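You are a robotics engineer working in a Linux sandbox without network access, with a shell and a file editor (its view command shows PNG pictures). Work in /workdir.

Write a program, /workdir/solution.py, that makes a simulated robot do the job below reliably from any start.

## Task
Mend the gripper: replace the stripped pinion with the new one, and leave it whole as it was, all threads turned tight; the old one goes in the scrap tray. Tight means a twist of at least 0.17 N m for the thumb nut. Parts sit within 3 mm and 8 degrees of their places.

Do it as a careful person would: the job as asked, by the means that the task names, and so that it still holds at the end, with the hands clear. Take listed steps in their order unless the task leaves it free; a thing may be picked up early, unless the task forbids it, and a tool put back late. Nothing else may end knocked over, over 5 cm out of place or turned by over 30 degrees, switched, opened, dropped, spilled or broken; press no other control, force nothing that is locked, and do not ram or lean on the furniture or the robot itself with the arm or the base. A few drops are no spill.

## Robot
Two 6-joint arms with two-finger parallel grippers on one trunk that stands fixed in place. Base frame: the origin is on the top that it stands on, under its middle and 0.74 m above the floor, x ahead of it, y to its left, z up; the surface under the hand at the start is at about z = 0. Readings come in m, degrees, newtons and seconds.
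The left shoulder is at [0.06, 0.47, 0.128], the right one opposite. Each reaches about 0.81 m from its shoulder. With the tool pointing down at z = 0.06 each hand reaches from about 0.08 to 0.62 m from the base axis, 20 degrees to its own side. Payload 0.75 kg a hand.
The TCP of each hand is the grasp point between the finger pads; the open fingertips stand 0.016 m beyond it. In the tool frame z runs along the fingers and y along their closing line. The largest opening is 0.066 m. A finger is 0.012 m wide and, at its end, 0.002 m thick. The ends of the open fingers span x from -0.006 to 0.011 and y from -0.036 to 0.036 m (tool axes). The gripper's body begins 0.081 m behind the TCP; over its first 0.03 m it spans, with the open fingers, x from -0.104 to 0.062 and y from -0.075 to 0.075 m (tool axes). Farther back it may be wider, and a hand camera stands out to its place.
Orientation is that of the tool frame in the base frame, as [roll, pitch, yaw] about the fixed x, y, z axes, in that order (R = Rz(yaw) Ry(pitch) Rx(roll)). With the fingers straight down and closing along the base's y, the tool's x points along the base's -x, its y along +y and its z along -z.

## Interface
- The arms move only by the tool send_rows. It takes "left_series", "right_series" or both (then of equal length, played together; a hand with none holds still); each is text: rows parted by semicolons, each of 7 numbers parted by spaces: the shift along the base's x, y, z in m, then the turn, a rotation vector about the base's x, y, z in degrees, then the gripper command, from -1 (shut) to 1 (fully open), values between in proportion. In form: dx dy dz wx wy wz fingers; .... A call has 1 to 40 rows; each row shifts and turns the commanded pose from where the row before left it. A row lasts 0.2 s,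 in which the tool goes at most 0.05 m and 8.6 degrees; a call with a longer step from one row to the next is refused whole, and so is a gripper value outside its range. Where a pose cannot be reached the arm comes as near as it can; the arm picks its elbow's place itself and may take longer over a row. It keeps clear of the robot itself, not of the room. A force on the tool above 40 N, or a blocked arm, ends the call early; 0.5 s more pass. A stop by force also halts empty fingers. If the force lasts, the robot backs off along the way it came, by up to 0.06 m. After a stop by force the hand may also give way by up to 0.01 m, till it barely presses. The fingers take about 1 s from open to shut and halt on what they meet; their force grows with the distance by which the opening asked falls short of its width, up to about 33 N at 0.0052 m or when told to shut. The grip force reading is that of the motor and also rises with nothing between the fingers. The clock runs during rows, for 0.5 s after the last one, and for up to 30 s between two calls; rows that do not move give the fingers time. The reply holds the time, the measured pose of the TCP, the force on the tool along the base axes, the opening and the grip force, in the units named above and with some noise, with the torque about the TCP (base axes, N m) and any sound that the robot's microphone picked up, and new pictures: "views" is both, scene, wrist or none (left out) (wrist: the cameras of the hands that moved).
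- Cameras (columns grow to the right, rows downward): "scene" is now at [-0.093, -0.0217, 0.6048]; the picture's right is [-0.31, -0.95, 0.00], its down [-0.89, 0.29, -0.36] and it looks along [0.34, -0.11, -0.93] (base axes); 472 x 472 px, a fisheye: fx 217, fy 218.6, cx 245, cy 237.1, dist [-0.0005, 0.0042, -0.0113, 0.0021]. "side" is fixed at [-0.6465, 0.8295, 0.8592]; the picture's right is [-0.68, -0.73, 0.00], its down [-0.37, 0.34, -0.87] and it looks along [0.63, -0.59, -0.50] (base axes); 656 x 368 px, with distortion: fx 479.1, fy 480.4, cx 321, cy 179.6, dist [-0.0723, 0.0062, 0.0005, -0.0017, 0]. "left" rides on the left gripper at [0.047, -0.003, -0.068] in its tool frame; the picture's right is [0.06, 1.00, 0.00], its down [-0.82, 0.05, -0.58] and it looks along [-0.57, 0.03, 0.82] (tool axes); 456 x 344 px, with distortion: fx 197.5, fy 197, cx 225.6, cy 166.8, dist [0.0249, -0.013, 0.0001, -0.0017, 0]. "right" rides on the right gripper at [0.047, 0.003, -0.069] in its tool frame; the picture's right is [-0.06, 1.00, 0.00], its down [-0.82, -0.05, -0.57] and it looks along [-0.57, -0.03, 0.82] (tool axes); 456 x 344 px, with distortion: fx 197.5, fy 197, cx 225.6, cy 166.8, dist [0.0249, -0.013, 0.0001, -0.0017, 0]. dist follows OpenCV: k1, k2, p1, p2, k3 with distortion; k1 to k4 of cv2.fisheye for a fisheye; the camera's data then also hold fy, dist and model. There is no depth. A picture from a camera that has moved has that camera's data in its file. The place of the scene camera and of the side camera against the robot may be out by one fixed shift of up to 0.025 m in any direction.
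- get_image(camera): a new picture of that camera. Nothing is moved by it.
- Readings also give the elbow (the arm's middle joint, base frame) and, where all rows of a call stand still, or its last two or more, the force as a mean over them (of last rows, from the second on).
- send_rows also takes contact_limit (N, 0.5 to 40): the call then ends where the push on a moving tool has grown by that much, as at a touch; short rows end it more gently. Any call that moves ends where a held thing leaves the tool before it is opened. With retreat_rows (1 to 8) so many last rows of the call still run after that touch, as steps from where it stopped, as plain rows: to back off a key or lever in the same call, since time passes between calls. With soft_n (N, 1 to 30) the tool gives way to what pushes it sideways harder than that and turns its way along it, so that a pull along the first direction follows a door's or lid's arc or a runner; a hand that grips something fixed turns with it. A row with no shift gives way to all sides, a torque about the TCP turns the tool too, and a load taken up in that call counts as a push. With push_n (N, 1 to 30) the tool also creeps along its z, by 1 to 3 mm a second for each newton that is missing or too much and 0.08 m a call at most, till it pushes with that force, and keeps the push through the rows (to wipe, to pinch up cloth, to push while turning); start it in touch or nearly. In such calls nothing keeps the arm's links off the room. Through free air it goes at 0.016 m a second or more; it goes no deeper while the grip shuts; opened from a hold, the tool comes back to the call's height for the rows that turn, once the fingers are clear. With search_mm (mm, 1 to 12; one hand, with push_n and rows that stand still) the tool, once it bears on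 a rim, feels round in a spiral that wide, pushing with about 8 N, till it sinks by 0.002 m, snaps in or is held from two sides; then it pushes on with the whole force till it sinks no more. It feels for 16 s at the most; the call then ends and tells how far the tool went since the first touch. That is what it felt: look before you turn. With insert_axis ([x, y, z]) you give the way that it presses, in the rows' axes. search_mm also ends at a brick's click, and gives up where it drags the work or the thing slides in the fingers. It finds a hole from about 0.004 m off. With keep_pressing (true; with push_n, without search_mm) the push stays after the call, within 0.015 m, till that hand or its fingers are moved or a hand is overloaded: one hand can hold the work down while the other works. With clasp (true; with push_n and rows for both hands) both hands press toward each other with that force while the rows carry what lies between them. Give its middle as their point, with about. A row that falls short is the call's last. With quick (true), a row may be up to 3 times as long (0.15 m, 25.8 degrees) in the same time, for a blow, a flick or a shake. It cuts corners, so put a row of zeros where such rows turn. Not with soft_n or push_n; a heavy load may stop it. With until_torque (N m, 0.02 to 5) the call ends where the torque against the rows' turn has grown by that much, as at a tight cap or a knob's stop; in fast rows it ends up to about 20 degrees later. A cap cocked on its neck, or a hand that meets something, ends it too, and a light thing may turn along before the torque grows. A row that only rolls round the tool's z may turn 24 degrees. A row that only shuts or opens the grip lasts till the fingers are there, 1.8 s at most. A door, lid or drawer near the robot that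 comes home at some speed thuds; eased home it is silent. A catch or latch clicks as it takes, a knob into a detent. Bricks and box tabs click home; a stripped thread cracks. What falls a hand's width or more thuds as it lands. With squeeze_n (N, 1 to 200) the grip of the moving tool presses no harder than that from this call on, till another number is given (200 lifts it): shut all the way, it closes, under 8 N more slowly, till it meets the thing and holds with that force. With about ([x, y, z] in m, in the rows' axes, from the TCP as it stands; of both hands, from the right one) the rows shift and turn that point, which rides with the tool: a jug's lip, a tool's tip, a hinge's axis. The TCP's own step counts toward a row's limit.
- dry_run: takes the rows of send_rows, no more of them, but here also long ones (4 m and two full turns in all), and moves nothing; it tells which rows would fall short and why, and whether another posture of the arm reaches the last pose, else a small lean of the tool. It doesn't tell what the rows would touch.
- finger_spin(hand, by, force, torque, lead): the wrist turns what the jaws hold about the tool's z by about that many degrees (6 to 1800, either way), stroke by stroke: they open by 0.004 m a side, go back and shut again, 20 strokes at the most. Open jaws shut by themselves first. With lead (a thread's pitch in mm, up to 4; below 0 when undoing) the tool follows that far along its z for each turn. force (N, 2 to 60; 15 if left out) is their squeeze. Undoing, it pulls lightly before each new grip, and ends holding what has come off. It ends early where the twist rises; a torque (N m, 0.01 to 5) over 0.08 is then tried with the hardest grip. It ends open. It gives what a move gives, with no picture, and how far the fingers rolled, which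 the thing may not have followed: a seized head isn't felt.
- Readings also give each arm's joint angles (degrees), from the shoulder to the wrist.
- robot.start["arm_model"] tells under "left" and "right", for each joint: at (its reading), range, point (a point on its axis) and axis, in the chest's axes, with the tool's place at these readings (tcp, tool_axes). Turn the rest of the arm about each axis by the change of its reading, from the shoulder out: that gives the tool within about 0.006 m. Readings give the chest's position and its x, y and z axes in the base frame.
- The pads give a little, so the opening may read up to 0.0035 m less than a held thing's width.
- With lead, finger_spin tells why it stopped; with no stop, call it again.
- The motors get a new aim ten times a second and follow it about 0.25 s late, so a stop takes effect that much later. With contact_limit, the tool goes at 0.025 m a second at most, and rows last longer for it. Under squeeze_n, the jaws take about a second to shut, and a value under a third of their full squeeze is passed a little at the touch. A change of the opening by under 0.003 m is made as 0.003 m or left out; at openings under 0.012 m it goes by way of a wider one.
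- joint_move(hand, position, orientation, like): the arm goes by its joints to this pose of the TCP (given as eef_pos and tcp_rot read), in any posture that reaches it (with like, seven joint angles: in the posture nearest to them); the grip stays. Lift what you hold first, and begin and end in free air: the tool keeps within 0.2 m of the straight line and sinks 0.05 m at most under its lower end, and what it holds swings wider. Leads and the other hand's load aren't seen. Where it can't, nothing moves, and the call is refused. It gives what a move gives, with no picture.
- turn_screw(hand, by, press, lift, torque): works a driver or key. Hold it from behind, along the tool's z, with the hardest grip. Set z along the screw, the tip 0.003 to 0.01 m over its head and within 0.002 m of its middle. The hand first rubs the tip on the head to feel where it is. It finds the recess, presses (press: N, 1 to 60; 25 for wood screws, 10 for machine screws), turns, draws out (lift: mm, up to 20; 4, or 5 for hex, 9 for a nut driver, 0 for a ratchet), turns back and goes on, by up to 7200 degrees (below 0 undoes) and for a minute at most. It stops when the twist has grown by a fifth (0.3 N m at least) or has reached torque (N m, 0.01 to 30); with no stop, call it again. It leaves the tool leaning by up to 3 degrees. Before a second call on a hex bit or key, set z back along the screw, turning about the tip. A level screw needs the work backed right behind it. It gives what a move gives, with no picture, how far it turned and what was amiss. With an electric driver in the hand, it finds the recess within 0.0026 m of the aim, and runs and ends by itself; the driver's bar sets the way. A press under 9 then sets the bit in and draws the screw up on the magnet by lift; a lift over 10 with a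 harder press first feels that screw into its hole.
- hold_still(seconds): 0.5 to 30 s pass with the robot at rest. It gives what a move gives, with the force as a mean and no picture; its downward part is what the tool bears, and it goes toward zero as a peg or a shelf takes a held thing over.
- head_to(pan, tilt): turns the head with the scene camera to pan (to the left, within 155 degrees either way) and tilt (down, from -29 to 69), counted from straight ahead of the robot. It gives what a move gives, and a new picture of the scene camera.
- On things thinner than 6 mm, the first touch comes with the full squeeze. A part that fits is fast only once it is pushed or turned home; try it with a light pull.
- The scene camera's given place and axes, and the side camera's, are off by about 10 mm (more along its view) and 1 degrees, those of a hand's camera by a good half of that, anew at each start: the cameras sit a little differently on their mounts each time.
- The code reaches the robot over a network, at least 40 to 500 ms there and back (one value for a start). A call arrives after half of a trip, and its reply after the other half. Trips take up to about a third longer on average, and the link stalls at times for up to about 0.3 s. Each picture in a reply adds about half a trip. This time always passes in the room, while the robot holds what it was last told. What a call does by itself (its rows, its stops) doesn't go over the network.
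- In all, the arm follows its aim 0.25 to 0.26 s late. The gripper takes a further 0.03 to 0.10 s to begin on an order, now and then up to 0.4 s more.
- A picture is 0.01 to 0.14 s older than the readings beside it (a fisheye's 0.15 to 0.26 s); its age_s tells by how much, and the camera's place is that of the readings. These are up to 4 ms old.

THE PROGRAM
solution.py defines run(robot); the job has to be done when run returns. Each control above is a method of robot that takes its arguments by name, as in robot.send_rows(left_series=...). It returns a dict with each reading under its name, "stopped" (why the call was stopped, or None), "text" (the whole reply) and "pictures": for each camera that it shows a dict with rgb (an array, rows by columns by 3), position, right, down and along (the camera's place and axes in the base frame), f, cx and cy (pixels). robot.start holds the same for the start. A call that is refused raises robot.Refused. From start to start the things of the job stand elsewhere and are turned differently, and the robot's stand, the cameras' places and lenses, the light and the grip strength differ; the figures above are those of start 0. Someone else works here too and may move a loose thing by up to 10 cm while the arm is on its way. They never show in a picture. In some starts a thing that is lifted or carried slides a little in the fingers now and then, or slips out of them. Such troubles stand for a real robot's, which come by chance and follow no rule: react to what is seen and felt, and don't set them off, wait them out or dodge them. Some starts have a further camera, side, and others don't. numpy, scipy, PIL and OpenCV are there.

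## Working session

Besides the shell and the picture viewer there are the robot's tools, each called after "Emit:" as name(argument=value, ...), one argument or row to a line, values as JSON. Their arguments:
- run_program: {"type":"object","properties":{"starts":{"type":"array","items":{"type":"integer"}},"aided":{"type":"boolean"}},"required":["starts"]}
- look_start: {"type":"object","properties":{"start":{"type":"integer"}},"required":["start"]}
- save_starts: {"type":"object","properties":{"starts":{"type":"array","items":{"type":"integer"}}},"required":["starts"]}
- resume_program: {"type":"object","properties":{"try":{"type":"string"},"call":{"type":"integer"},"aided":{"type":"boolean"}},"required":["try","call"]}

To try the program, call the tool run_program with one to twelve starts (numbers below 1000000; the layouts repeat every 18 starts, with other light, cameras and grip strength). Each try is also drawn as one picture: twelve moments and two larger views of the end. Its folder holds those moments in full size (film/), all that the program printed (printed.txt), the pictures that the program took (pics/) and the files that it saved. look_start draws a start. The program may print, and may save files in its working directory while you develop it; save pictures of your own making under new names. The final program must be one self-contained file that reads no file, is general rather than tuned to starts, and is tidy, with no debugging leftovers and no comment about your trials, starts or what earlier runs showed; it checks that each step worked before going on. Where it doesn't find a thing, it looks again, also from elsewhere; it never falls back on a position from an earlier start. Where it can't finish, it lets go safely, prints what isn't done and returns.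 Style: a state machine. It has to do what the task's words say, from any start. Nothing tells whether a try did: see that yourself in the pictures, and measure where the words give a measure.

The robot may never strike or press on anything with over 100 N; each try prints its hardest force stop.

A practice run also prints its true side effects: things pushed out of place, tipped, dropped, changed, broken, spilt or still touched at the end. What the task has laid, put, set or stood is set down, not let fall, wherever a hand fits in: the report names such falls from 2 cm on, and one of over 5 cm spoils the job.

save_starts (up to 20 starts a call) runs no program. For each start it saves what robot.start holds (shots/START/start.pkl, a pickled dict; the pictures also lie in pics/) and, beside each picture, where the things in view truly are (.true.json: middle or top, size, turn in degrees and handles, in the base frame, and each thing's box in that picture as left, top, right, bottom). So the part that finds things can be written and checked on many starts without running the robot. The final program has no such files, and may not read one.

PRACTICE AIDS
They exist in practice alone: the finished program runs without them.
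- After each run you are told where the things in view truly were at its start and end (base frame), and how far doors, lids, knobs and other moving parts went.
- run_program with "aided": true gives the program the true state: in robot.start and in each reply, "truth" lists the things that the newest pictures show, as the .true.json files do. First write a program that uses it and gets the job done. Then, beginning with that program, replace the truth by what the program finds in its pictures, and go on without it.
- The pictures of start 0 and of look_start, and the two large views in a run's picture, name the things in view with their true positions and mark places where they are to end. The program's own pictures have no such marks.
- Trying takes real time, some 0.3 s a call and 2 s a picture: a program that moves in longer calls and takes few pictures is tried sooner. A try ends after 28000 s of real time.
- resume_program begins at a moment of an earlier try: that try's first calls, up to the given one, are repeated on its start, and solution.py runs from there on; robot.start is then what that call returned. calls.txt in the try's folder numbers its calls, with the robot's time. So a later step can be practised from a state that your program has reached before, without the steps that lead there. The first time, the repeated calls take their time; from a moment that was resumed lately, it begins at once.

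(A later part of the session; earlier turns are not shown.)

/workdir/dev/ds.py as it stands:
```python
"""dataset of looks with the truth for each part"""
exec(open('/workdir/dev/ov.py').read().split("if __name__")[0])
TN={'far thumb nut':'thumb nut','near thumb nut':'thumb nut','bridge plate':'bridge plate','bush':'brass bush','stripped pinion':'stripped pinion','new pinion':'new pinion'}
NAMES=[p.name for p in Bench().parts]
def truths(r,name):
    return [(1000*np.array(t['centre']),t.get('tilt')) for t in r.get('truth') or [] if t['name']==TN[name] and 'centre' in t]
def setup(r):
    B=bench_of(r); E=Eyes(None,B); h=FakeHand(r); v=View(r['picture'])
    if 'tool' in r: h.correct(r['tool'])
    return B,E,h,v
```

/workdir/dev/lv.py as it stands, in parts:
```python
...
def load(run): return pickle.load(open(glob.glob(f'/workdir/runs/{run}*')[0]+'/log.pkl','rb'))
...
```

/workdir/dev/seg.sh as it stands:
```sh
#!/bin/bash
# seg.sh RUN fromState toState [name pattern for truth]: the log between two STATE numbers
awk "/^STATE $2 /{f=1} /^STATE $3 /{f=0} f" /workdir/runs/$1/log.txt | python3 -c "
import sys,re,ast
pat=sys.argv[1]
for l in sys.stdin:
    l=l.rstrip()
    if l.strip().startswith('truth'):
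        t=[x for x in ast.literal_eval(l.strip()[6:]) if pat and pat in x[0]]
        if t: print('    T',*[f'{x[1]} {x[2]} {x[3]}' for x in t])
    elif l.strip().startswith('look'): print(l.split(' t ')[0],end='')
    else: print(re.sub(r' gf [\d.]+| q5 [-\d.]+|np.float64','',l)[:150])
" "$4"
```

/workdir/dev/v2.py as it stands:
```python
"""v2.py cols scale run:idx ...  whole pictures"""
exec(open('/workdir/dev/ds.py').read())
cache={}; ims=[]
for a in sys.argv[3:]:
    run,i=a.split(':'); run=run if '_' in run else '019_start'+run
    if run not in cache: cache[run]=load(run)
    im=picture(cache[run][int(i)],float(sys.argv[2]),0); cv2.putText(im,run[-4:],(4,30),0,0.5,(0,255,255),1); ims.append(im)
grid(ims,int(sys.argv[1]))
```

View /tmp/m.png

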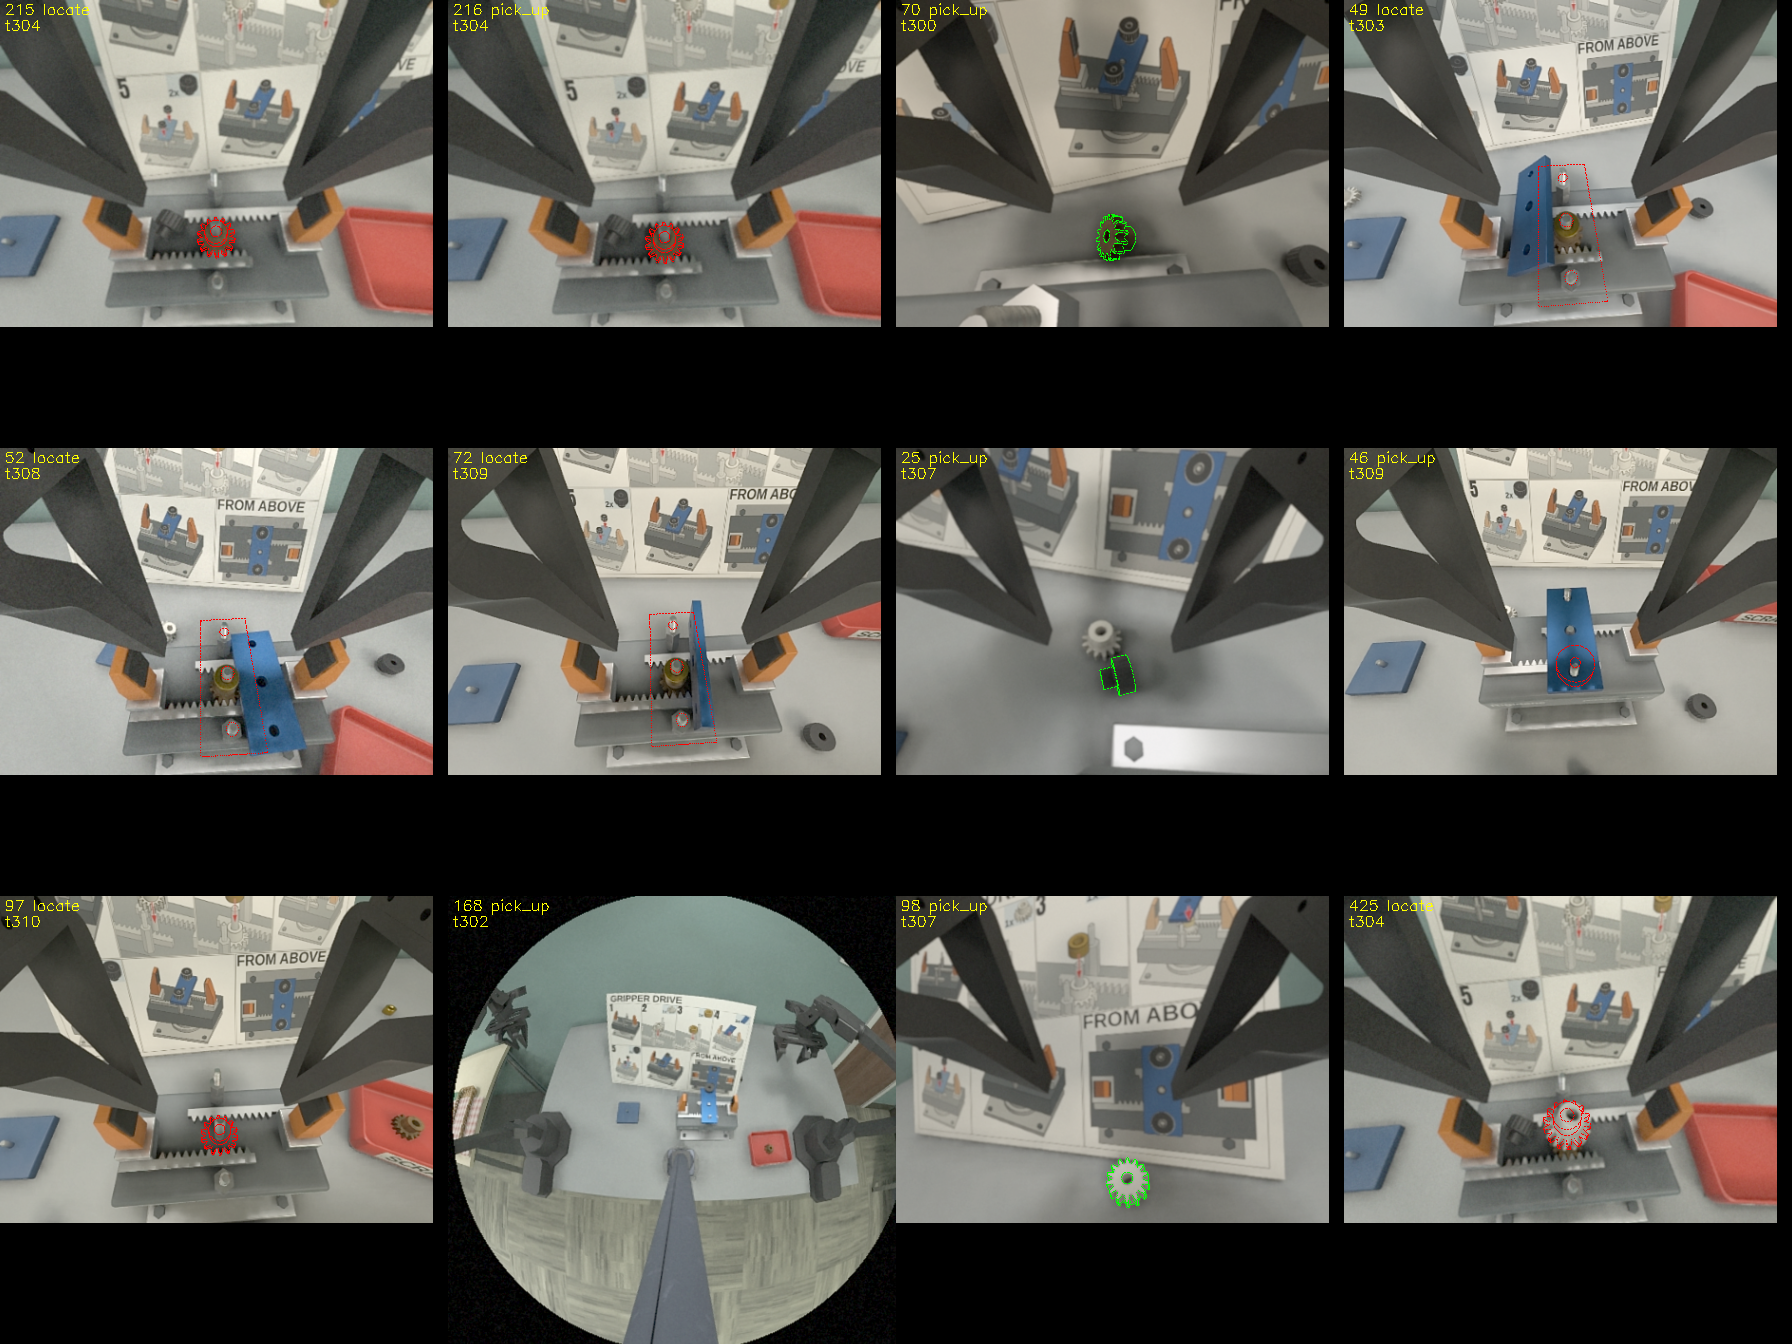

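```bash
cd /workdir; for r in 0{10,11,12,13,14,15,16,17,18,19,20,21,22,23,24}; do python3 dev/drops.py $r 2>/dev/null; done; grep -l "slipped out" runs/*/log.txt; ls runs | sed 's/_.*//' | uniq -c | tr '\n' ' '; grep -n "held thing left" -B6 -A8 runs/025_start301/log.txt | cut -c1-170 | grep -v truth | head -70
```

```text
rt7 NAT  S34 screw far thumb nut seat at [162, 37, 143] look [] -> None |  
100 NAT  S40 fit bridge plate seat at [30, -232, 205] look ['115'] -> [([29, -228, 4], -91.0, 0)] |  
112 drop S4 carry new pinion loose at [272, 353, 161] look ['13'] -> [([270, 337, 10], 93.0, 0)] | DROP f 
112 drop S8 carry far thumb nut loose at [246, -100, 176] look ['34'] -> [([104, 30, 124], -90.0, 0), ([255, -113, 10], 102.0, 0)] | DROP n 
112 drop S16 carry near thumb nut loose at [272, -260, 195] look ['60'] -> [([233, -314, 11], 53.0, 57), ([255, -113, 10], 102.0, 0)] | DROP b 
112 drop S19 carry bridge plate loose at [333, -249, 133] look ['69'] -> [([315, -250, 4], -173.0, 0)] | DROP b 
112 drop S22 carry bush loose at [114, 50, 199] look ['78'] -> [([122, 43, 92], -119.0, 90)] | DROP s 
112 drop S25 carry stripped pinion loose at [301, -383, 177] look ['87'] -> [([305, -378, 10], 125.0, 0)] |  
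113 drop S4 carry new pinion loose at [233, -276, 157] look ['19'] -> [([227, -279, 10], 107.0, 0)] | DROP f 
113 drop S8 carry far thumb nut loose at [168, 8, 211] look ['40'] -> [([104, 30, 124], -90.0, 0), ([91, 62, 18], 21.0, 180)] | DROP n 
113 drop S12 carry near thumb nut loose at [307, -339, 157] look ['62'] -> [([198, -226, 11], 82.0, 57), ([91, 62, 18], 21.0, 180)] | DROP b 
113 drop S15 carry bridge plate loose at [273, -380, 186] look ['71'] -> [([286, -376, 4], -90.0, 0)] | DROP b 
113 drop S18 carry bush loose at [111, -281, 126] look ['80'] -> [([118, -281, 6], 57.0, 0)] | DROP s 
113 drop S21 carry stripped pinion loose at [154, 8, 198] look ['89'] -> [([263, -209, 13], 102.0, 122)] |  
114 drop S4 carry new pinion loose at [171, -125, 168] look ['14'] -> [([163, -60, 14], -31.0, 16)] |  
115 drop S4 carry new pinion loose at [91, 203, 172] look ['16'] -> [([10, 158, 10], 94.0, 0)] | DROP f 
115 drop S12 carry far thumb nut loose at [256, -133, 176] look ['41'] -> [([104, 30, 124], -90.0, 0), ([260, -115, 10], -163.0, 0)] | DROP n 
115 drop S16 carry near thumb nut loose at [254, -211, 164] look ['63'] -> [([236, -210, 12], -93.0, 90), ([260, -115, 10], -163.0, 0)] | DROP b 
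115 drop S19 carry bridge plate loose at [283, -338, 188] look ['72'] -> [([269, -320, 4], -89.0, 0)] | DROP b 
115 drop S22 carry bush loose at [151, -10, 182] look ['81'] -> [([58, 18, 6], 31.0, 0)] | DROP s 
115 drop S25 carry stripped pinion loose at [128, 55, 185] look ['88'] -> [([55, 78, 10], -152.0, 180)] |  
116 drop S4 carry new pinion loose at [139, 172, 189] look ['15'] -> [([94, 201, 10], 6.0, 0)] | DROP f 
116 drop S8 carry far thumb nut loose at [201, -127, 140] look ['37'] -> [([104, 30, 124], -90.0, 0), ([213, 112, 12], 134.0, 90)] | DROP n 
116 drop S12 carry near thumb nut loose at [196, -121, 127] look ['59'] -> [([288, -297, 10], 55.0, 0), ([213, 112, 12], 134.0, 90)] | DROP b 
116 drop S15 carry bridge plate loose at [282, -147, 162] look ['68'] -> [([275, -165, 4], -119.0, 0)] | DROP b 
116 drop S18 carry bush loose at [165, 18, 184] look ['77'] -> [([42, -38, 10], -129.0, 90)] | DROP s 
116 drop S21 carry stripped pinion loose at [98, -126, 198] look ['84'] -> [([148, -171, 13], 11.0, 121)] |  
117 drop S4 carry new pinion loose at [144, 209, 158] look ['13'] -> [([147, 175, 10], -77.0, 180)] | DROP f 
117 drop S8 carry far thumb nut loose at [123, 24, 171] look ['34'] -> [([104, 30, 124], -90.0, 0), ([144, 60, 88], 46.0, 157)] | DROP n 
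117 drop S12 carry near thumb nut loose at [89, -113, 142] look ['56'] -> [([106, -128, 10], 76.0, 0), ([144, 60, 88], 46.0, 157)] | DROP b 
117 drop S15 carry bridge plate loose at [266, -340, 188] look ['65'] -> [([262, -356, 4], -90.0, 0)] | DROP b 
117 drop S18 carry bush loose at [108, 71, 188] look ['74'] -> [([100, 63, 80], -136.0, 0)] | DROP s 
117 drop S21 carry stripped pinion loose at [99, -223, 139] look ['83'] -> [([74, -224, 13], -63.0, 120)] |  
118 drop S4 carry new pinion loose at [106, 88, 141] look ['14'] -> [([107, 52, 10], 36.0, 180)] | DROP f 
118 drop S8 carry far thumb nut loose at [306, -257, 142] look ['35'] -> [([104, -70, 124], -90.0, 0), ([292, -294, 12], 129.0, 90)] | DROP n 
118 drop S12 carry near thumb nut loose at [48, -207, 121] look ['57'] -> [([43, -175, 12], -115.0, 90), ([292, -294, 12], 129.0, 90)] | DROP b 
118 drop S15 carry bridge plate loose at [338, -428, 146] look ['66'] -> [([318, -431, 4], -90.0, 0)] | DROP b 
118 drop S18 carry bush loose at [137, -100, 193] look ['75'] -> [([130, -88, 88], -44.0, 0)] | DROP s 
118 drop S21 carry stripped pinion loose at [156, -30, 205] look ['84'] -> [([148, -36, 84], -56.0, 180)] |  
119 drop S4 carry new pinion loose at [202, 216, 199] look ['28'] -> [([230, 138, 13], -134.0, 121)] | DROP f 
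119 drop S8 carry far thumb nut loose at [163, -106, 199] look ['49'] -> [([104, 30, 124], -90.0, 0), ([14, -81, 11], 1.0, 57)] | DROP n 
119 drop S12 carry near thumb nut loose at [202, -139, 96] look ['71'] -> [([145, -97, 11], -97.0, 57), ([14, -81, 11], 1.0, 57)] | DROP b 
119 drop S15 carry bridge plate loose at [247, -150, 209] look ['80'] -> [([230, -177, 4], -90.0, 0)] | DROP b 
119 drop S18 carry bush loose at [95, 88, 208] look ['89'] -> [([218, 48, 10], -90.0, 90)] | DROP s 
119 drop S21 carry stripped pinion loose at [128, 48, 180] look ['98'] -> [([256, 115, 10], -12.0, 0)] |  
121 drop S4 carry new pinion loose at [134, 132, 179] look ['14'] -> [([124, 130, 10], -158.0, 0)] | DROP f 
121 drop S8 carry far thumb nut loose at [222, -181, 88] look ['35'] -> [([154, -20, 124], -90.0, 0), ([199, -164, 10], -23.0, 180)] | DROP n 
121 drop S12 carry near thumb nut loose at [280, -187, 201] look ['56'] -> [([165, -320, 10], 27.0, 0), ([199, -164, 10], -23.0, 180)] | DROP b 
121 drop S15 carry bridge plate loose at [303, -229, 194] look ['65'] -> [([312, -222, 4], -90.0, 0)] | DROP b 
121 drop S18 carry bush loose at [150, 11, 194] look ['74'] -> [([74, 2, 6], -46.0, 0)] | DROP s 
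121 drop S21 carry stripped pinion loose at [244, -318, 127] look ['83'] -> [([261, -317, 10], -35.0, 0)] |  
122 drop S4 carry new pinion loose at [200, 273, 99] look ['13'] -> [([262, 290, 10], 47.0, 0)] | DROP f 
122 drop S8 carry far thumb nut loose at [171, -36, 205] look ['34'] -> [([104, -70, 124], -90.0, 0), ([56, -138, 11], 99.0, 57)] | DROP n 
122 drop S12 carry near thumb nut loose at [161, -58, 190] look ['56'] -> [([161, -65, 124], -27.0, 0), ([56, -138, 11], 99.0, 57)] | DROP b 
122 drop S15 carry bridge plate loose at [218, -284, 138] look ['65'] -> [([221, -291, 4], -90.0, 0)] | DROP b 
122 drop S18 carry bush loose at [175, -68, 182] look ['74'] -> [([53, -37, 6], -4.0, 0)] | DROP s 
122 drop S21 carry stripped pinion loose at [310, -399, 91] look ['81'] -> [([308, -410, 10], 57.0, 0)] |  
123 drop S4 carry new pinion loose at [232, 83, 202] look ['13'] -> [([237, 98, 10], -150.0, 0)] | DROP f 
123 drop S8 carry far thumb nut loose at [168, -243, 136] look ['34'] -> [([104, -70, 124], -90.0, 0), ([130, -379, 12], 149.0, 91)] | DROP n 
123 drop S12 carry near thumb nut loose at [246, -276, 124] look ['56'] -> [([190, -294, 12], -80.0, 90), ([129, -379, 12], 150.0, 90)] | DROP b 
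123 drop S15 carry bridge plate loose at [303, -369, 92] look ['65'] -> [([299, -369, 4], -87.0, 0)] | DROP b 
123 drop S18 carry bush loose at [110, -35, 174] look ['74'] -> [([57, 60, 6], 165.0, 180)] | DROP s 
123 drop S21 carry stripped pinion loose at [273, -263, 95] look ['83'] -> [([301, -269, 10], -125.0, 0)] |  
205 NAT  S13 lift bridge plate loose at [144, 29, 135] look ['48'] -> [([140, 30, 110], -90.0, 0)] |  
      1 002       2 003       2 004       4 005       1 006       1 007       1 008       1 009       1 010       1 011       1 012       1 013       2 015       6 016      12 017       6 018      12 019      12 020      12 021       5 022       5 023       6 024      12 025 464-    track  True [((0.7), np.int64(844)), ((0.26), np.int64(313)), ((0.25), np.int64(306))] 3 err [ 0.52 -0.22 -2.06] [-0.13 -1.92  2.52] 0.2s
465-    t 625.9 r p [195.2 -23.9 122.3] r [-0.2 -0.2  0.4] gap 38.9 gf 32.7 F [-0.6, -2.0, -0.1] tw 0.00 q5 74.2 
466-STATE 13 lift bridge plate loose t 625.9 calls 336
467-    t 627.5 r p [195.6 -24.4 127.4] r [-0.5 -0.2  0.5] gap 38.9 gf 32.8 F [-0.7, -2.9, -9.2] tw 0.02 q5 74.2 
468-    t 629.1 r p [195.2 -24.3 131. ] r [-0.6 -0.2  0.4] gap 38.9 gf 32.7 F [0.3, 0.8, -9.4] tw 0.02 q5 74.3 
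469-    t 630.7 r p [195.3 -24.4 137.1] r [-0.8 -0.1  0.5] gap 38.9 gf 32.9 F [-0.4, -0.2, -10.4] tw -0.04 q5 74.3 
470:    t 632.5 r p [195.4 -24.  145.2] r [-0.3 -0.3  0.5] gap 0.0 gf 23.9 F [3.2, 9.8, 4.6] tw 0.04 q5 74.3 stopped in row 5 (right hand): the held thing left the tool; 
471:TROUBLE lift Trouble('the right arm was stopped: stopped in row 5 (right hand): the held thing left the tool; the commanded pose is now the measured one')
472-STATE 14 recover bridge plate loose t 632.5 calls 340
473-    t 633.9 r p [195.9 -24.  146.2] r [-0.4 -0.4  0.5] gap 0.0 gf 24.3 F [-0.5, -3.7, -7.7] tw 0.04 q5 74.3 
474-    t 635.7 r p [195.6 -23.6 147.8] r [-0.2 -0.3  0.6] gap 52.1 gf 0.1 F [-1.7, -4.8, -8.5] tw 0.02 q5 74.2 
475-    t 639.1 r p [197.  -23.2 217. ] r [ 1.2 -0.8  0.5] gap 52.1 gf 0.0 F [0.6, 1.2, 1.8] tw -0.01 q5 74.5 
476-    t 639.9 r p [197.2 -23.3 215.7] r [ 1.2 -0.8  0.5] gap 52.1 gf 0.0 F [4.5, 11.9, 8.5] tw 0.03 q5 74.5 
477-STATE 15 locate bridge plate loose t 639.9 calls 344
478-    t 640.7 r p [197.3 -23.4 213.4] r [ 1.  -0.8  0.5] gap 52.1 gf 0.2 F [4.4, 11.8, 7.8] tw 0.02 q5 74.5 
479-    t 642.7 r p [192.1 -23.3 174.9] r [-0.5  0.2  0.3] gap 52.1 gf 0.2 F [0.9, 0.5, 0.4] tw 0.05 q5 74.8 
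--
1284-    t 1482.3 r p [ 253.5 -295.5  205.7] r [-15.3 -27.5 -58.7] gap 38.9 gf 33.2 F [-2.9, -6.5, -6.2] tw -0.00 q5 123.2 
1285-    t 1484.7 r p [ 254.1 -295.3  130.6] r [-14.8 -27.6 -58.8] gap 38.9 gf 33.1 F [0.3, 0.5, 0.4] tw 0.00 q5 129.3 
1286-    t 1486.9 r p [ 254.  -293.4   66.4] r [-15.  -27.4 -58.7] gap 38.9 gf 33.0 F [1.2, 4.7, 2.9] tw 0.02 q5 134.7 
1287-  look 140 right t 1486.9
1289-    see_hold bridge plate True [((0.91), np.int64(253))] 1 hold [ 7.44 -0.07 19.69] [ 0.08 30.12 -0.04] 0.0s
1290:    t 1489.0 r p [ 254.3 -294.    46.4] r [-15.6 -27.6 -58.8] gap 0.0 gf 25.7 F [0.1, -1.6, 0.0] tw 0.03 q5 136.6 stopped in row 5 (right hand): the held thing left 
1291:TROUBLE park Trouble('the right arm was stopped: stopped in row 5 (right hand): the held thing left the tool; the commanded pose is now the measured one')
1292-STATE 60 recover bridge plate seat t 1489.0 calls 885
1293-    t 1490.3 r p [ 254.4 -293.7   46.6] r [-15.5 -27.6 -58.9] gap 0.0 gf 25.7 F [-0.2, -0.8, -6.8] tw -0.03 q5 136.6 
1294-    t 1492.3 r p [ 254.5 -293.1   47. ] r [-15.4 -27.6 -59. ] gap 51.5 gf 0.1 F [0.2, -0.7, -6.3] tw 0.01 q5 136.6 
1295-    t 1496.4 r p [ 255.4 -292.   128. ] r [-15.  -27.6 -58.9] gap 51.5 gf 0.1 F [-0.9, -0.6, -6.6] tw 0.00 q5 129.6 
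1296-    t 1500.4 r p [ 255.2 -291.4  206.8] r [-15.  -27.5 -59.2] gap 51.5 gf 0.1 F [2.8, 0.6, -3.1] tw 0.04 q5 123.6 
1297-    t 1501.2 r p [ 255.1 -291.4  206.8] r [-14.9 -27.5 -59.2] gap 51.5 gf 0.0 F [1.3, 2.3, 1.9] tw 0.05 q5 123.6 
1298-STATE 61 locate bridge plate seat t 1501.2 calls 890
1299-STATE 62 pick_up bridge plate seat t 1501.2 calls 890
```

```bash
cd /workdir; grep -n "passed its limit" -B14 -A3 runs/025_start302/log.txt | grep -v truth | cut -c1-190 | head -40; echo; grep -n "arm was blocked" -B8 runs/025_start309/log.txt | grep -v truth | cut -c1-190 | head -30; python3 - <<'EOF'
import pickle,numpy as np
L=pickle.load(open('/workdir/runs/025_start302/log.pkl','rb')); last=None
for r in L:
    for t in r.get('truth') or []:
        if t['name']=='leaflet' and t['centre']!=last: last=t['centre']; print(r['n'],r['tag'],r['side'],r['t'],t['centre'],t['yaw'], None if r['bench']['leaflet'] is None else r['bench']['leaflet'][:3,3])
EOF
```

```text
1060-  look 117 right t 1274.5
1062-    see_again bush True [((0.82), np.int64(97))] 1 at [ 198.32 -321.16   -1.45] tilt 7.8 yaw 150.7 0.1s
1063-    t 1275.9 r p [ 205.8 -321.1   59.5] r [ 2.8 14.1  2.6] gap 33.8 gf 0.1 F [0.5, -1.5, 4.3] tw -0.04 q5 25.9 
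1064-    t 1278.4 r p [ 207.4 -324.    34. ] r [ 4.5 14.3  4. ] gap 33.8 gf 0.1 F [-1.9, 0.1, -0.7] tw -0.00 q5 20.3 
1065-  look 118 right t 1278.4
1067-    see_again bush True [((0.75), np.int64(74))] 1 at [ 198.68 -321.43   -1.48] tilt 8.1 yaw 150.1 0.1s
1068-    t 1279.7 r p [ 207.4 -324.    34. ] r [ 4.5 14.3  4. ] gap 33.8 gf 0.0 F [-1.9, -0.8, -0.5] tw 0.01 q5 20.3 
1069-    t 1281.9 r p [ 203.2 -322.3   19.3] r [ 4.3 13.9  3.4] gap 34.0 gf 0.9 F [4.3, 2.2, 18.1] tw -0.05 q5 21.2 
1070-  look 119 right t 1281.9
1072-    see_again bush True [((0.75), np.int64(89))] 1 at [ 198.92 -321.93   -1.76] tilt 9.0 yaw 150.8 0.1s
1073-    t 1284.6 r p [ 203.  -322.8   19.7] r [ 5.5 13.5  4.3] gap 33.8 gf 0.2 F [2.0, -2.4, 20.0] tw -0.18 q5 18.9 
1074:    t 1286.8 r p [ 202.9 -322.7   19.7] r [ 5.4 13.2  4.2] gap 33.8 gf 0.1 F [0.4, 0.1, 6.2] tw -0.05 q5 19.3 stopped in row 9 (right hand): the force on the tool passed its limit at 45
1075-      TEXT stops so far: 1, the hardest at 45 N
1076:TROUBLE pick_up Trouble('the right arm was stopped: stopped in row 9 (right hand): the force on the tool passed its limit at 45 N (the readings are from after the stop); the commanded p
1077-STATE 52 recover bush seat t 1286.8 calls 739
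1078-    t 1288.2 r p [ 203.  -322.6   20. ] r [ 5.4 13.3  4.3] gap 33.8 gf 0.0 F [-3.1, -1.6, -4.7] tw -0.01 q5 19.2 
1079-      TEXT stops so far: 1, the hardest at 45 N

727-      TEXT left hand out of reach, approached as far as the arm can: row 1 (row 1: the arm would meet the robot's body; short by 0.004 m and 8.0 degrees)
728-    t 910.6 l p [ 66.8 -18.2  57.4] r [ -20.5  -55.9 -131.5] gap 0.0 gf 25.3 F [-0.3, 3.7, 1.9] tw 0.12 q5 -123.5 
729-TROUBLE pick_up Trouble('the fingers are 0 mm apart on the near thumb nut')
730-STATE 21 recover near thumb nut loose t 910.6 calls 522
731-    t 912.0 l p [ 54.8 -15.4  55.3] r [ -24.3  -53.1 -130.9] gap 0.0 gf 25.9 F [0.0, -2.8, -2.8] tw 0.05 q5 -120.5 
732-    t 913.8 l p [ 57.5 -16.9  58.6] r [ -24.   -53.9 -130. ] gap 36.3 gf 0.0 F [2.8, -6.6, -0.2] tw -0.02 q5 -121.9 
733-    t 914.6 l p [ 57.7 -17.   58.9] r [ -24.2  -54.  -130.1] gap 36.4 gf 0.0 F [3.5, -6.4, -1.4] tw -0.13 q5 -123.8 
734-      TEXT left hand out of reach, approached as far as the arm can: row 1 (row 1: the arm would meet the robot's body; short by 0.019 m and 3.0 degrees)
735:    t 915.3 l p [ 57.8 -16.9  58.8] r [ -24.4  -53.7 -129.8] gap 36.4 gf 0.0 F [-0.5, 1.1, 1.2] tw 0.15 q5 -122.5 stopped (left hand): the arm was blocked (hand on the robot's body); the
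736-      TEXT stops so far: 1
737:TROUBLE recover Trouble("the left arm was stopped: stopped (left hand): the arm was blocked (hand on the robot's body); the commanded pose is now the measured one")
--
815-    t 974.8 l p [ 62.8 -22.3  54.6] r [-44.6   6.5  12.7] gap 39.1 gf 0.0 F [-4.5, 10.8, 4.5] tw 0.12 q5 45.5 
816-      TEXT left hand out of reach, approached as far as the arm can: row 1 (row 1: the arm would meet the robot's body; short by 0.001 m and 8.0 degrees) | stops so far: 1
817-    t 975.7 l p [ 62.8 -22.4  54.6] r [-44.6   6.5  12.7] gap 39.1 gf 0.0 F [-3.7, 10.6, 3.9] tw 0.12 q5 45.5 
818-      TEXT left hand out of reach, approached as far as the arm can: row 1 (row 1: the arm would meet the robot's body; short by 0.001 m and 8.0 degrees) | stops so far: 1
819-    t 976.5 l p [ 62.8 -22.5  54.6] r [-44.6   6.5  12.7] gap 39.1 gf 0.0 F [-4.3, 10.3, 4.3] tw 0.11 q5 45.6 
820-      TEXT left hand out of reach, approached as far as the arm can: row 1 (row 1: the arm would meet the robot's body; short by 0.001 m and 8.0 degrees) | stops so far: 1
821-    t 977.4 l p [ 62.8 -22.6  54.7] r [-44.6   6.5  12.9] gap 39.1 gf 0.1 F [-4.5, 9.5, 3.4] tw 0.13 q5 45.6 
822-      TEXT left hand out of reach, approached as far as the arm can: row 1 (row 1: the arm would meet the robot's body; short by 0.001 m and 8.0 degrees) | stops so far: 1
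823:    t 978.2 l p [ 62.9 -22.5  54.6] r [-44.5   6.5  12.9] gap 39.1 gf 0.1 F [-0.5, 2.1, -1.2] tw 0.12 q5 46.0 stopped (left hand): the arm was blocked (hand on the robot's body); the com
824-      TEXT stops so far: 2
825:TROUBLE pick_up Trouble("the left arm was stopped: stopped (left hand): the arm was blocked (hand on the robot's body); the commanded pose is now the measured one")
3 register right 22.9 [0.339, 0.021, 0.133] -98.0 None
171 pick_up right 1754.6 [0.33, 0.082, 0.133] -98.0 [250.1550993  27.750654    0.       ]
180 pick_up right 1895.5 [0.331, 0.081, 0.133] -98.0 [250.1550993  27.750654    0.       ]
181 pick_up right 1904.6 [0.332, 0.081, 0.133] -98.0 [250.1550993  27.750654    0.       ]
198 pick_up left 2179.6 [0.35, 0.082, 0.133] -102.0 [250.1550993  27.750654    0.       ]
200 pick_up left 2204.7 [0.355, 0.078, 0.133] -103.0 [250.1550993  27.750654    0.       ]
202 pick_up left 2243.5 [0.386, 0.072, 0.133] -110.0 [250.1550993  27.750654    0.       ]
205 pick_up right 2296.1 [0.387, 0.071, 0.133] -110.0 [250.1550993  27.750654    0.       ]
262 pick_up right 3182.6 [0.38, 0.161, 0.133] -115.0 [250.1550993  27.750654    0.       ]
278 pick_up right 3428.0 [0.383, 0.159, 0.133] -114.0 [250.1550993  27.750654    0.       ]
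```

```bash
cd /workdir; dev/seg.sh 025_start302 51 52 "" | grep -v "^    t " | head -30; grep -A1 "look 11[4-9] " runs/025_start302/log.txt | grep truth | cut -c1-400 | tail -2; OPENBLAS_NUM_THREADS=1 python3 dev/v2.py 4 0.95 025_start302:{114,115,116,117,118,119,169,170,171,172,173,174}
```

```text
STATE 51 pick_up bush seat t 1243.0 calls 711
  look 115 right    see_again bush True [((0.99), np.int64(125))] 1 at [ 197.67 -320.63   -4.38] tilt 5.4 yaw 148.8 0.1s
  look 116 right    see_again bush True [((0.89), np.int64(108))] 1 at [ 198.05 -320.14   -4.31] tilt 6.6 yaw 149.4 0.1s
  look 117 right    see_again bush True [((0.82), np.int64(97))] 1 at [ 198.32 -321.16   -1.45] tilt 7.8 yaw 150.7 0.1s
  look 118 right    see_again bush True [((0.75), np.int64(74))] 1 at [ 198.68 -321.43   -1.48] tilt 8.1 yaw 150.1 0.1s
  look 119 right    see_again bush True [((0.75), np.int64(89))] 1 at [ 198.92 -321.93   -1.76] tilt 9.0 yaw 150.8 0.1s
      TEXT stops so far: 1, the hardest at 45 N
TROUBLE pick_up Trouble('the right arm was stopped: stopped in row 9 (right hand): the force on the tool passed its limit at 45 N (the readings are fr
    truth [('new pinio', [140, -70, 84], -12.0, 0), ('brass bus', [197, -322, 6], -175.0, 180), ('bridge pl', [307, -418, 4], -58.0, 0), ('thumb nut', [259, -296, 10], -32.0, 0), ('thumb nut', [177, -245, 10], 113.0, 0), ('stripped ', [46, -270, 14], -69.0, 0)]
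    truth [('new pinio', [140, -70, 84], -12.0, 0), ('brass bus', [197, -322, 6], -175.0, 180), ('bridge pl', [307, -418, 4], -58.0, 0), ('thumb nut', [259, -296, 10], -32.0, 0), ('thumb nut', [177, -245, 10], 113.0, 0), ('stripped ', [46, -270, 14], -69.0, 0)]
```

View /tmp/m.png

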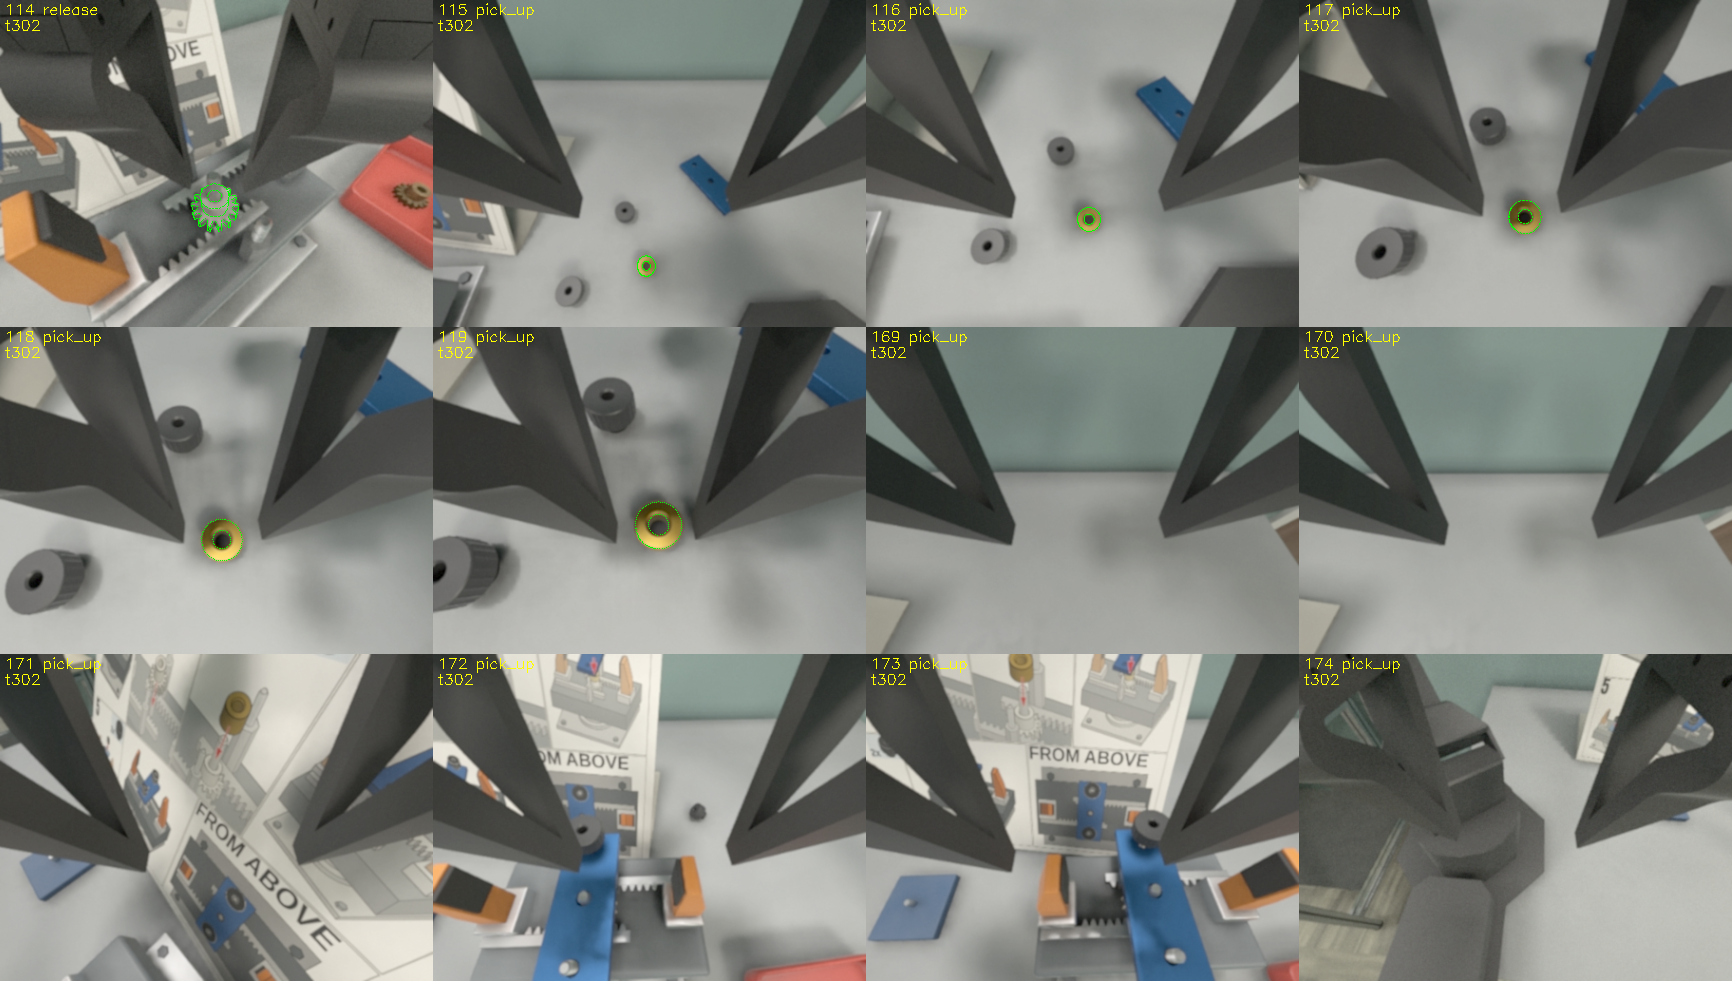

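```bash
cd /workdir; grep -n "STATE" runs/025_start301/log.txt | sed -n '66,72p'; dev/seg.sh 025_start301 67 73 "thumb" | awk '/^    t /{l=$0; next} {if(l && /look/){print substr(l,1,75)}; print}' | cut -c1-170 | head -70
```

```text
1350:STATE 65 fit bridge plate seat t 1561.1 calls 924
1392:STATE 66 release bridge plate seat t 1611.2 calls 953
1402:STATE 67 pick_up far thumb nut seat t 1620.0 calls 958
1432:STATE 68 recover far thumb nut seat t 1650.0 calls 976
1437:STATE 69 locate far thumb nut seat t 1660.6 calls 980
1438:STATE 70 pick_up far thumb nut seat t 1660.6 calls 980
1461:STATE 71 recover far thumb nut seat t 1680.6 calls 994
STATE 67 pick_up far thumb nut seat t 1620.0 calls 958
    t 1633.6 r p [ 253.  -185.6  180.9] r [ 0.2 -0.  -0. ] gap 66.0 F [-2.9
  look 153 right    T [342, -190, 10] -174.0 0 [251, -180, 11] 154.0 57
    see_again far thumb nut True [((0.65), np.int64(98))] 1 at [ 249.82 -184.08   -2.11] tilt 3.0 yaw 60.1 0.1s
    t 1641.5 r p [ 249.2 -183.9  112.7] r [ -0.1  -3.1 -18.4] gap 66.0 F [-
  look 154 right    T [342, -190, 10] -174.0 0 [251, -180, 11] 154.0 57
    see_again far thumb nut True [((0.5), np.int64(87))] 1 at [ 247.65 -184.25    2.4 ] tilt 5.3 yaw 58.7 0.1s
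    t 1645.9 r p [ 246.2 -180.4   68.8] r [ -4.6  -3.1 -19.3] gap 38.9 F [1
  look 155 right    T [342, -190, 10] -174.0 0 [251, -180, 11] 154.0 57
    track  False [((0.85), np.int64(60)), ((0.85), np.int64(60))] 2 err [-0.31 -0.69 -1.91] [ 0.19 -1.61  2.26] 0.1s
    see_again far thumb nut True [((0.45), np.int64(79))] 1 at [ 246.99 -185.02    1.9 ] tilt 7.7 yaw 58.8 0.1s
    t 1650.0 r p [ 245.2 -180.5   41.4] r [ -6.   -4.5 -19.1] gap 38.9 F [-
  look 156 right    T [342, -190, 10] -174.0 0 [251, -180, 11] 154.0 57
    track  False [((0.88), np.int64(52)), ((0.86), np.int64(51))] 2 err [-0.31 -0.69 -1.91] [ 0.19 -1.61  2.26] 0.0s
    see_again far thumb nut False [((0.2), np.int64(34))] 1 at [ 246.99 -185.02    1.9 ] tilt 7.7 yaw 58.8 0.1s
TROUBLE pick_up Trouble("the far thumb nut isn't where it was")
STATE 68 recover far thumb nut seat t 1650.0 calls 976
STATE 69 locate far thumb nut seat t 1660.6 calls 980
STATE 70 pick_up far thumb nut seat t 1660.6 calls 980
    t 1667.8 r p [ 252.  -184.1  182.3] r [ 0.  -0.3  0.2] gap 66.0 F [-0.9
  look 157 right    T [342, -190, 10] -174.0 0 [251, -180, 11] 154.0 57
    see_again far thumb nut True [((0.73), np.int64(109))] 1 at [ 250.96 -185.4    -1.64] tilt 8.3 yaw 61.5 0.1s
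    t 1676.1 r p [ 249.  -183.7  112.2] r [ -3.3  -7.7 -30.5] gap 66.0 F [1
  look 158 right    T [342, -190, 10] -174.0 0 [251, -180, 11] 154.0 57
    see_again far thumb nut True [((0.5), np.int64(86))] 1 at [ 249.05 -184.98    2.96] tilt 10.3 yaw 59.0 0.1s
    t 1680.6 r p [ 246.2 -179.1   68.3] r [ -7.   -8.  -32.2] gap 38.9 F [-
  look 159 right    T [342, -190, 10] -174.0 0 [251, -180, 11] 154.0 57
    track  False [((0.71), np.int64(27)), ((0.69), np.int64(27))] 2 err [-0.31 -0.69 -1.91] [ 0.19 -1.61  2.26] 0.0s
    see_again far thumb nut False [((0.36), np.int64(63))] 1 at [ 249.05 -184.98    2.96] tilt 10.3 yaw 59.0 0.1s
TROUBLE pick_up Trouble("the far thumb nut isn't where it was")
STATE 71 recover far thumb nut seat t 1680.6 calls 994
STATE 72 locate far thumb nut seat t 1690.2 calls 998
```

```bash
cd /workdir; dev/seg.sh 025_start307 54 68 "new" | awk '/^    t /{l=$0; next} {if(l && /look/){print substr(l,1,75)}; print}' | cut -c1-170 | grep -v "track\|recover\|locate" | head -70
```

```text
STATE 54 fit new pinion seat t 1384.2 calls 663
DROP new pinion seat at [265.54 114.75  85.35] rel [127.41  83.08  85.35]
TROUBLE fit Trouble('dropped on purpose')
STATE 57 pick_up new pinion seat t 1400.7 calls 670
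    t 1409.5 l p [268.4 114.6 180.1] r [ 0.3 -0.1  0.1] gap 66.0 F [-4.6, 8
  look 96 left    T [302, 85, 10] 165.0 180
    spot new pinion True [((0.56), np.int64(235)), ((0.56), np.int64(141)), ((0.55), np.int64(139))] 299 at [301.44  85.44  17.75] tilt 172.8 yaw -79.
    t 1428.4 l p [305.2  88.5 102.4] r [ 0.1 -0.1 44.9] gap 66.0 F [1.5, -2
  look 97 left    T [302, 85, 10] 165.0 180
    spot new pinion True [((0.89), np.int64(218)), ((0.89), np.int64(208)), ((0.89), np.int64(203))] 230 at [300.71  85.84  20.04] tilt 167.7 yaw 75.8
    t 1444.7 l p [296.9  84.  117.3] r [ 10.4 -26.1  -2.1] gap 66.0 F [-1.9
  look 98 left    T [302, 85, 10] 165.0 180
    see_again new pinion True [((0.64), np.int64(253))] 1 at [301.64  88.7   17.66] tilt 177.4 yaw 76.3 0.1s
    t 1450.2 l p [290.9  87.6  67.6] r [  1.4 -22.1   0.8] gap 46.0 F [4.1,
  look 99 left    T [302, 85, 10] 165.0 180
    see_again new pinion True [((0.63), np.int64(238))] 1 at [302.54  89.47  17.07] tilt 178.4 yaw 76.1 0.1s
    t 1455.2 l p [294.1  90.4  42. ] r [ -0.1 -21.6   0.6] gap 46.0 F [-0.9
  look 100 left    T [302, 85, 10] 165.0 180
    see_again new pinion True [((0.61), np.int64(236))] 1 at [302.97  89.8   17.66] tilt 178.3 yaw 76.1 0.1s
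    t 1459.7 l p [299.5  90.   27.5] r [ -0.4 -21.8   0.6] gap 46.0 F [-4.0
  look 101 left    T [302, 85, 10] 165.0 180
    see_again new pinion True [((0.62), np.int64(237))] 1 at [303.05  90.13  17.53] tilt 178.3 yaw 76.4 0.1s
STATE 58 lift new pinion seat t 1465.1 calls 700
STATE 59 carry new pinion seat t 1471.3 calls 703
    t 1471.3 l p [302.8  87.8  56.7] r [ -0.2 -21.8   1. ] gap 30.4 F [-0.9
  look 102 left    T [305, 83, 42] 165.0 179
    see_hold new pinion True [((0.69), np.int64(234))] 1 hold [0.81 0.12 7.66] [ 131.35 -101.97  -23.12] 0.0s
STATE 60 park new pinion seat t 1471.3 calls 704
    t 1477.6 l p [303.6  86.9 204.6] r [ -0.3 -21.9   0.9] gap 30.4 F [1.5,
  look 103 scene    t 1480.3 l p [303.5  86.9 204.9] r [ -0.3 -21.9   0.9] gap 30.4 F [3.2, -6.0, 2.0] tw -0.02
    t 1492.2 l p [264.4 218.9  68. ] r [-26.1  33.7  71.9] gap 30.4 F [0.4,
  look 104 left    T [258, 208, 53] -132.0 121
    see_hold new pinion True [((0.53), np.int64(181)), ((0.53), np.int64(181)), ((0.5), np.int64(169))] 4 hold [0.35 0.25 8.55] [ 130.77 -101.28  -24.
    t 1531.1 l p [265.7 202.7 179. ] r [-0.1  0.3  0. ] gap 66.0 F [1.0, -2
  look 105 left    T [256, 206, 13] -135.0 122
    spot new pinion True [((0.48), np.int64(195)), ((0.47), np.int64(194)), ((0.46), np.int64(191))] 264 at [255.67 212.82  12.85] tilt 121.5 yaw 141.
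    t 1545.5 l p [258.2 204.3  62.1] r [-0.2  0.2 -0.1] gap 66.0 F [-3.0, 4
  look 106 left    T [256, 206, 13] -135.0 122
    spot new pinion True [((0.59), np.int64(239)), ((0.59), np.int64(238)), ((0.58), np.int64(238))] 153 at [255.48 214.42  17.35] tilt 122.0 yaw -150
STATE 61 pick_up new pinion seat t 1545.5 calls 738
    t 1556.5 l p [259.3 205.9 180.6] r [0.  0.1 0. ] gap 66.0 F [5.3, -4.8,
  look 107 left    T [256, 206, 13] -135.0 122
    see_again new pinion True [((0.47), np.int64(192))] 1 at [255.55 212.82  14.94] tilt 122.4 yaw -150.5 0.1s
    t 1568.5 l p [251.9 205.4 113.9] r [ 22.1 -27.   75.9] gap 66.0 F [-2.1
  look 108 left    T [256, 206, 13] -135.0 122
    see_again new pinion True [((0.58), np.int64(237))] 1 at [256.12 216.38  16.76] tilt 122.5 yaw -151.2 0.1s
    t 1573.7 l p [251.4 198.9  67.3] r [ 21.2 -28.3  76.3] gap 46.0 F [0.7,
  look 109 left    T [256, 206, 13] -135.0 122
    see_again new pinion True [((0.46), np.int64(196))] 1 at [255.18 218.07  16.59] tilt 123.4 yaw -149.8 0.1s
    t 1578.6 l p [251.2 200.2  41.1] r [ 21.4 -29.1  76.6] gap 46.0 F [-1.9
  look 110 left    T [256, 206, 13] -135.0 122
    see_again new pinion False [((0.4), np.int64(172))] 1 at [255.18 218.07  16.59] tilt 123.4 yaw -149.8 0.1s
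TROUBLE pick_up Trouble("the new pinion isn't where it was")
STATE 64 pick_up new pinion seat t 1590.7 calls 758
    t 1602.8 l p [257.3 206.5 180.3] r [ -0.1  -0.1 -45.2] gap 66.0 F [0.4,
  look 111 left    T [256, 206, 13] -135.0 122
    see_again new pinion True [((0.4), np.int64(166))] 1 at [255.22 212.45  14.64] tilt 122.5 yaw -151.4 0.1s
    t 1616.3 l p [252.7 205.2 114.3] r [ 22.2 -26.8  76.5] gap 66.0 F [-5.0
  look 112 left    T [256, 206, 13] -135.0 122
    see_again new pinion True [((0.57), np.int64(236))] 1 at [256.17 216.07  17.24] tilt 122.5 yaw -151.4 0.1s
    t 1621.5 l p [252.4 197.4  68.2] r [ 22.6 -26.9  76.5] gap 46.0 F [1.7,
  look 113 left    T [256, 206, 13] -135.0 122
    see_again new pinion False [((0.36), np.int64(154))] 1 at [256.17 216.07  17.24] tilt 122.5 yaw -151.4 0.1s
TROUBLE pick_up Trouble("the new pinion isn't where it was")
STATE 67 pick_up new pinion seat t 1632.5 calls 776
    t 1643.1 l p [259.  209.  181.3] r [-0.1 -0.2 -0.1] gap 66.0 F [1.4, -0
  look 114 left    T [256, 206, 13] -135.0 122
    see_again new pinion True [((0.42), np.int64(172))] 1 at [255.11 212.72  15.16] tilt 122.4 yaw -150.9 0.1s
    t 1655.2 l p [252.3 204.5 113. ] r [ 21.9 -27.   75.9] gap 66.0 F [-4.9
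  look 115 left    T [256, 206, 13] -135.0 122
```

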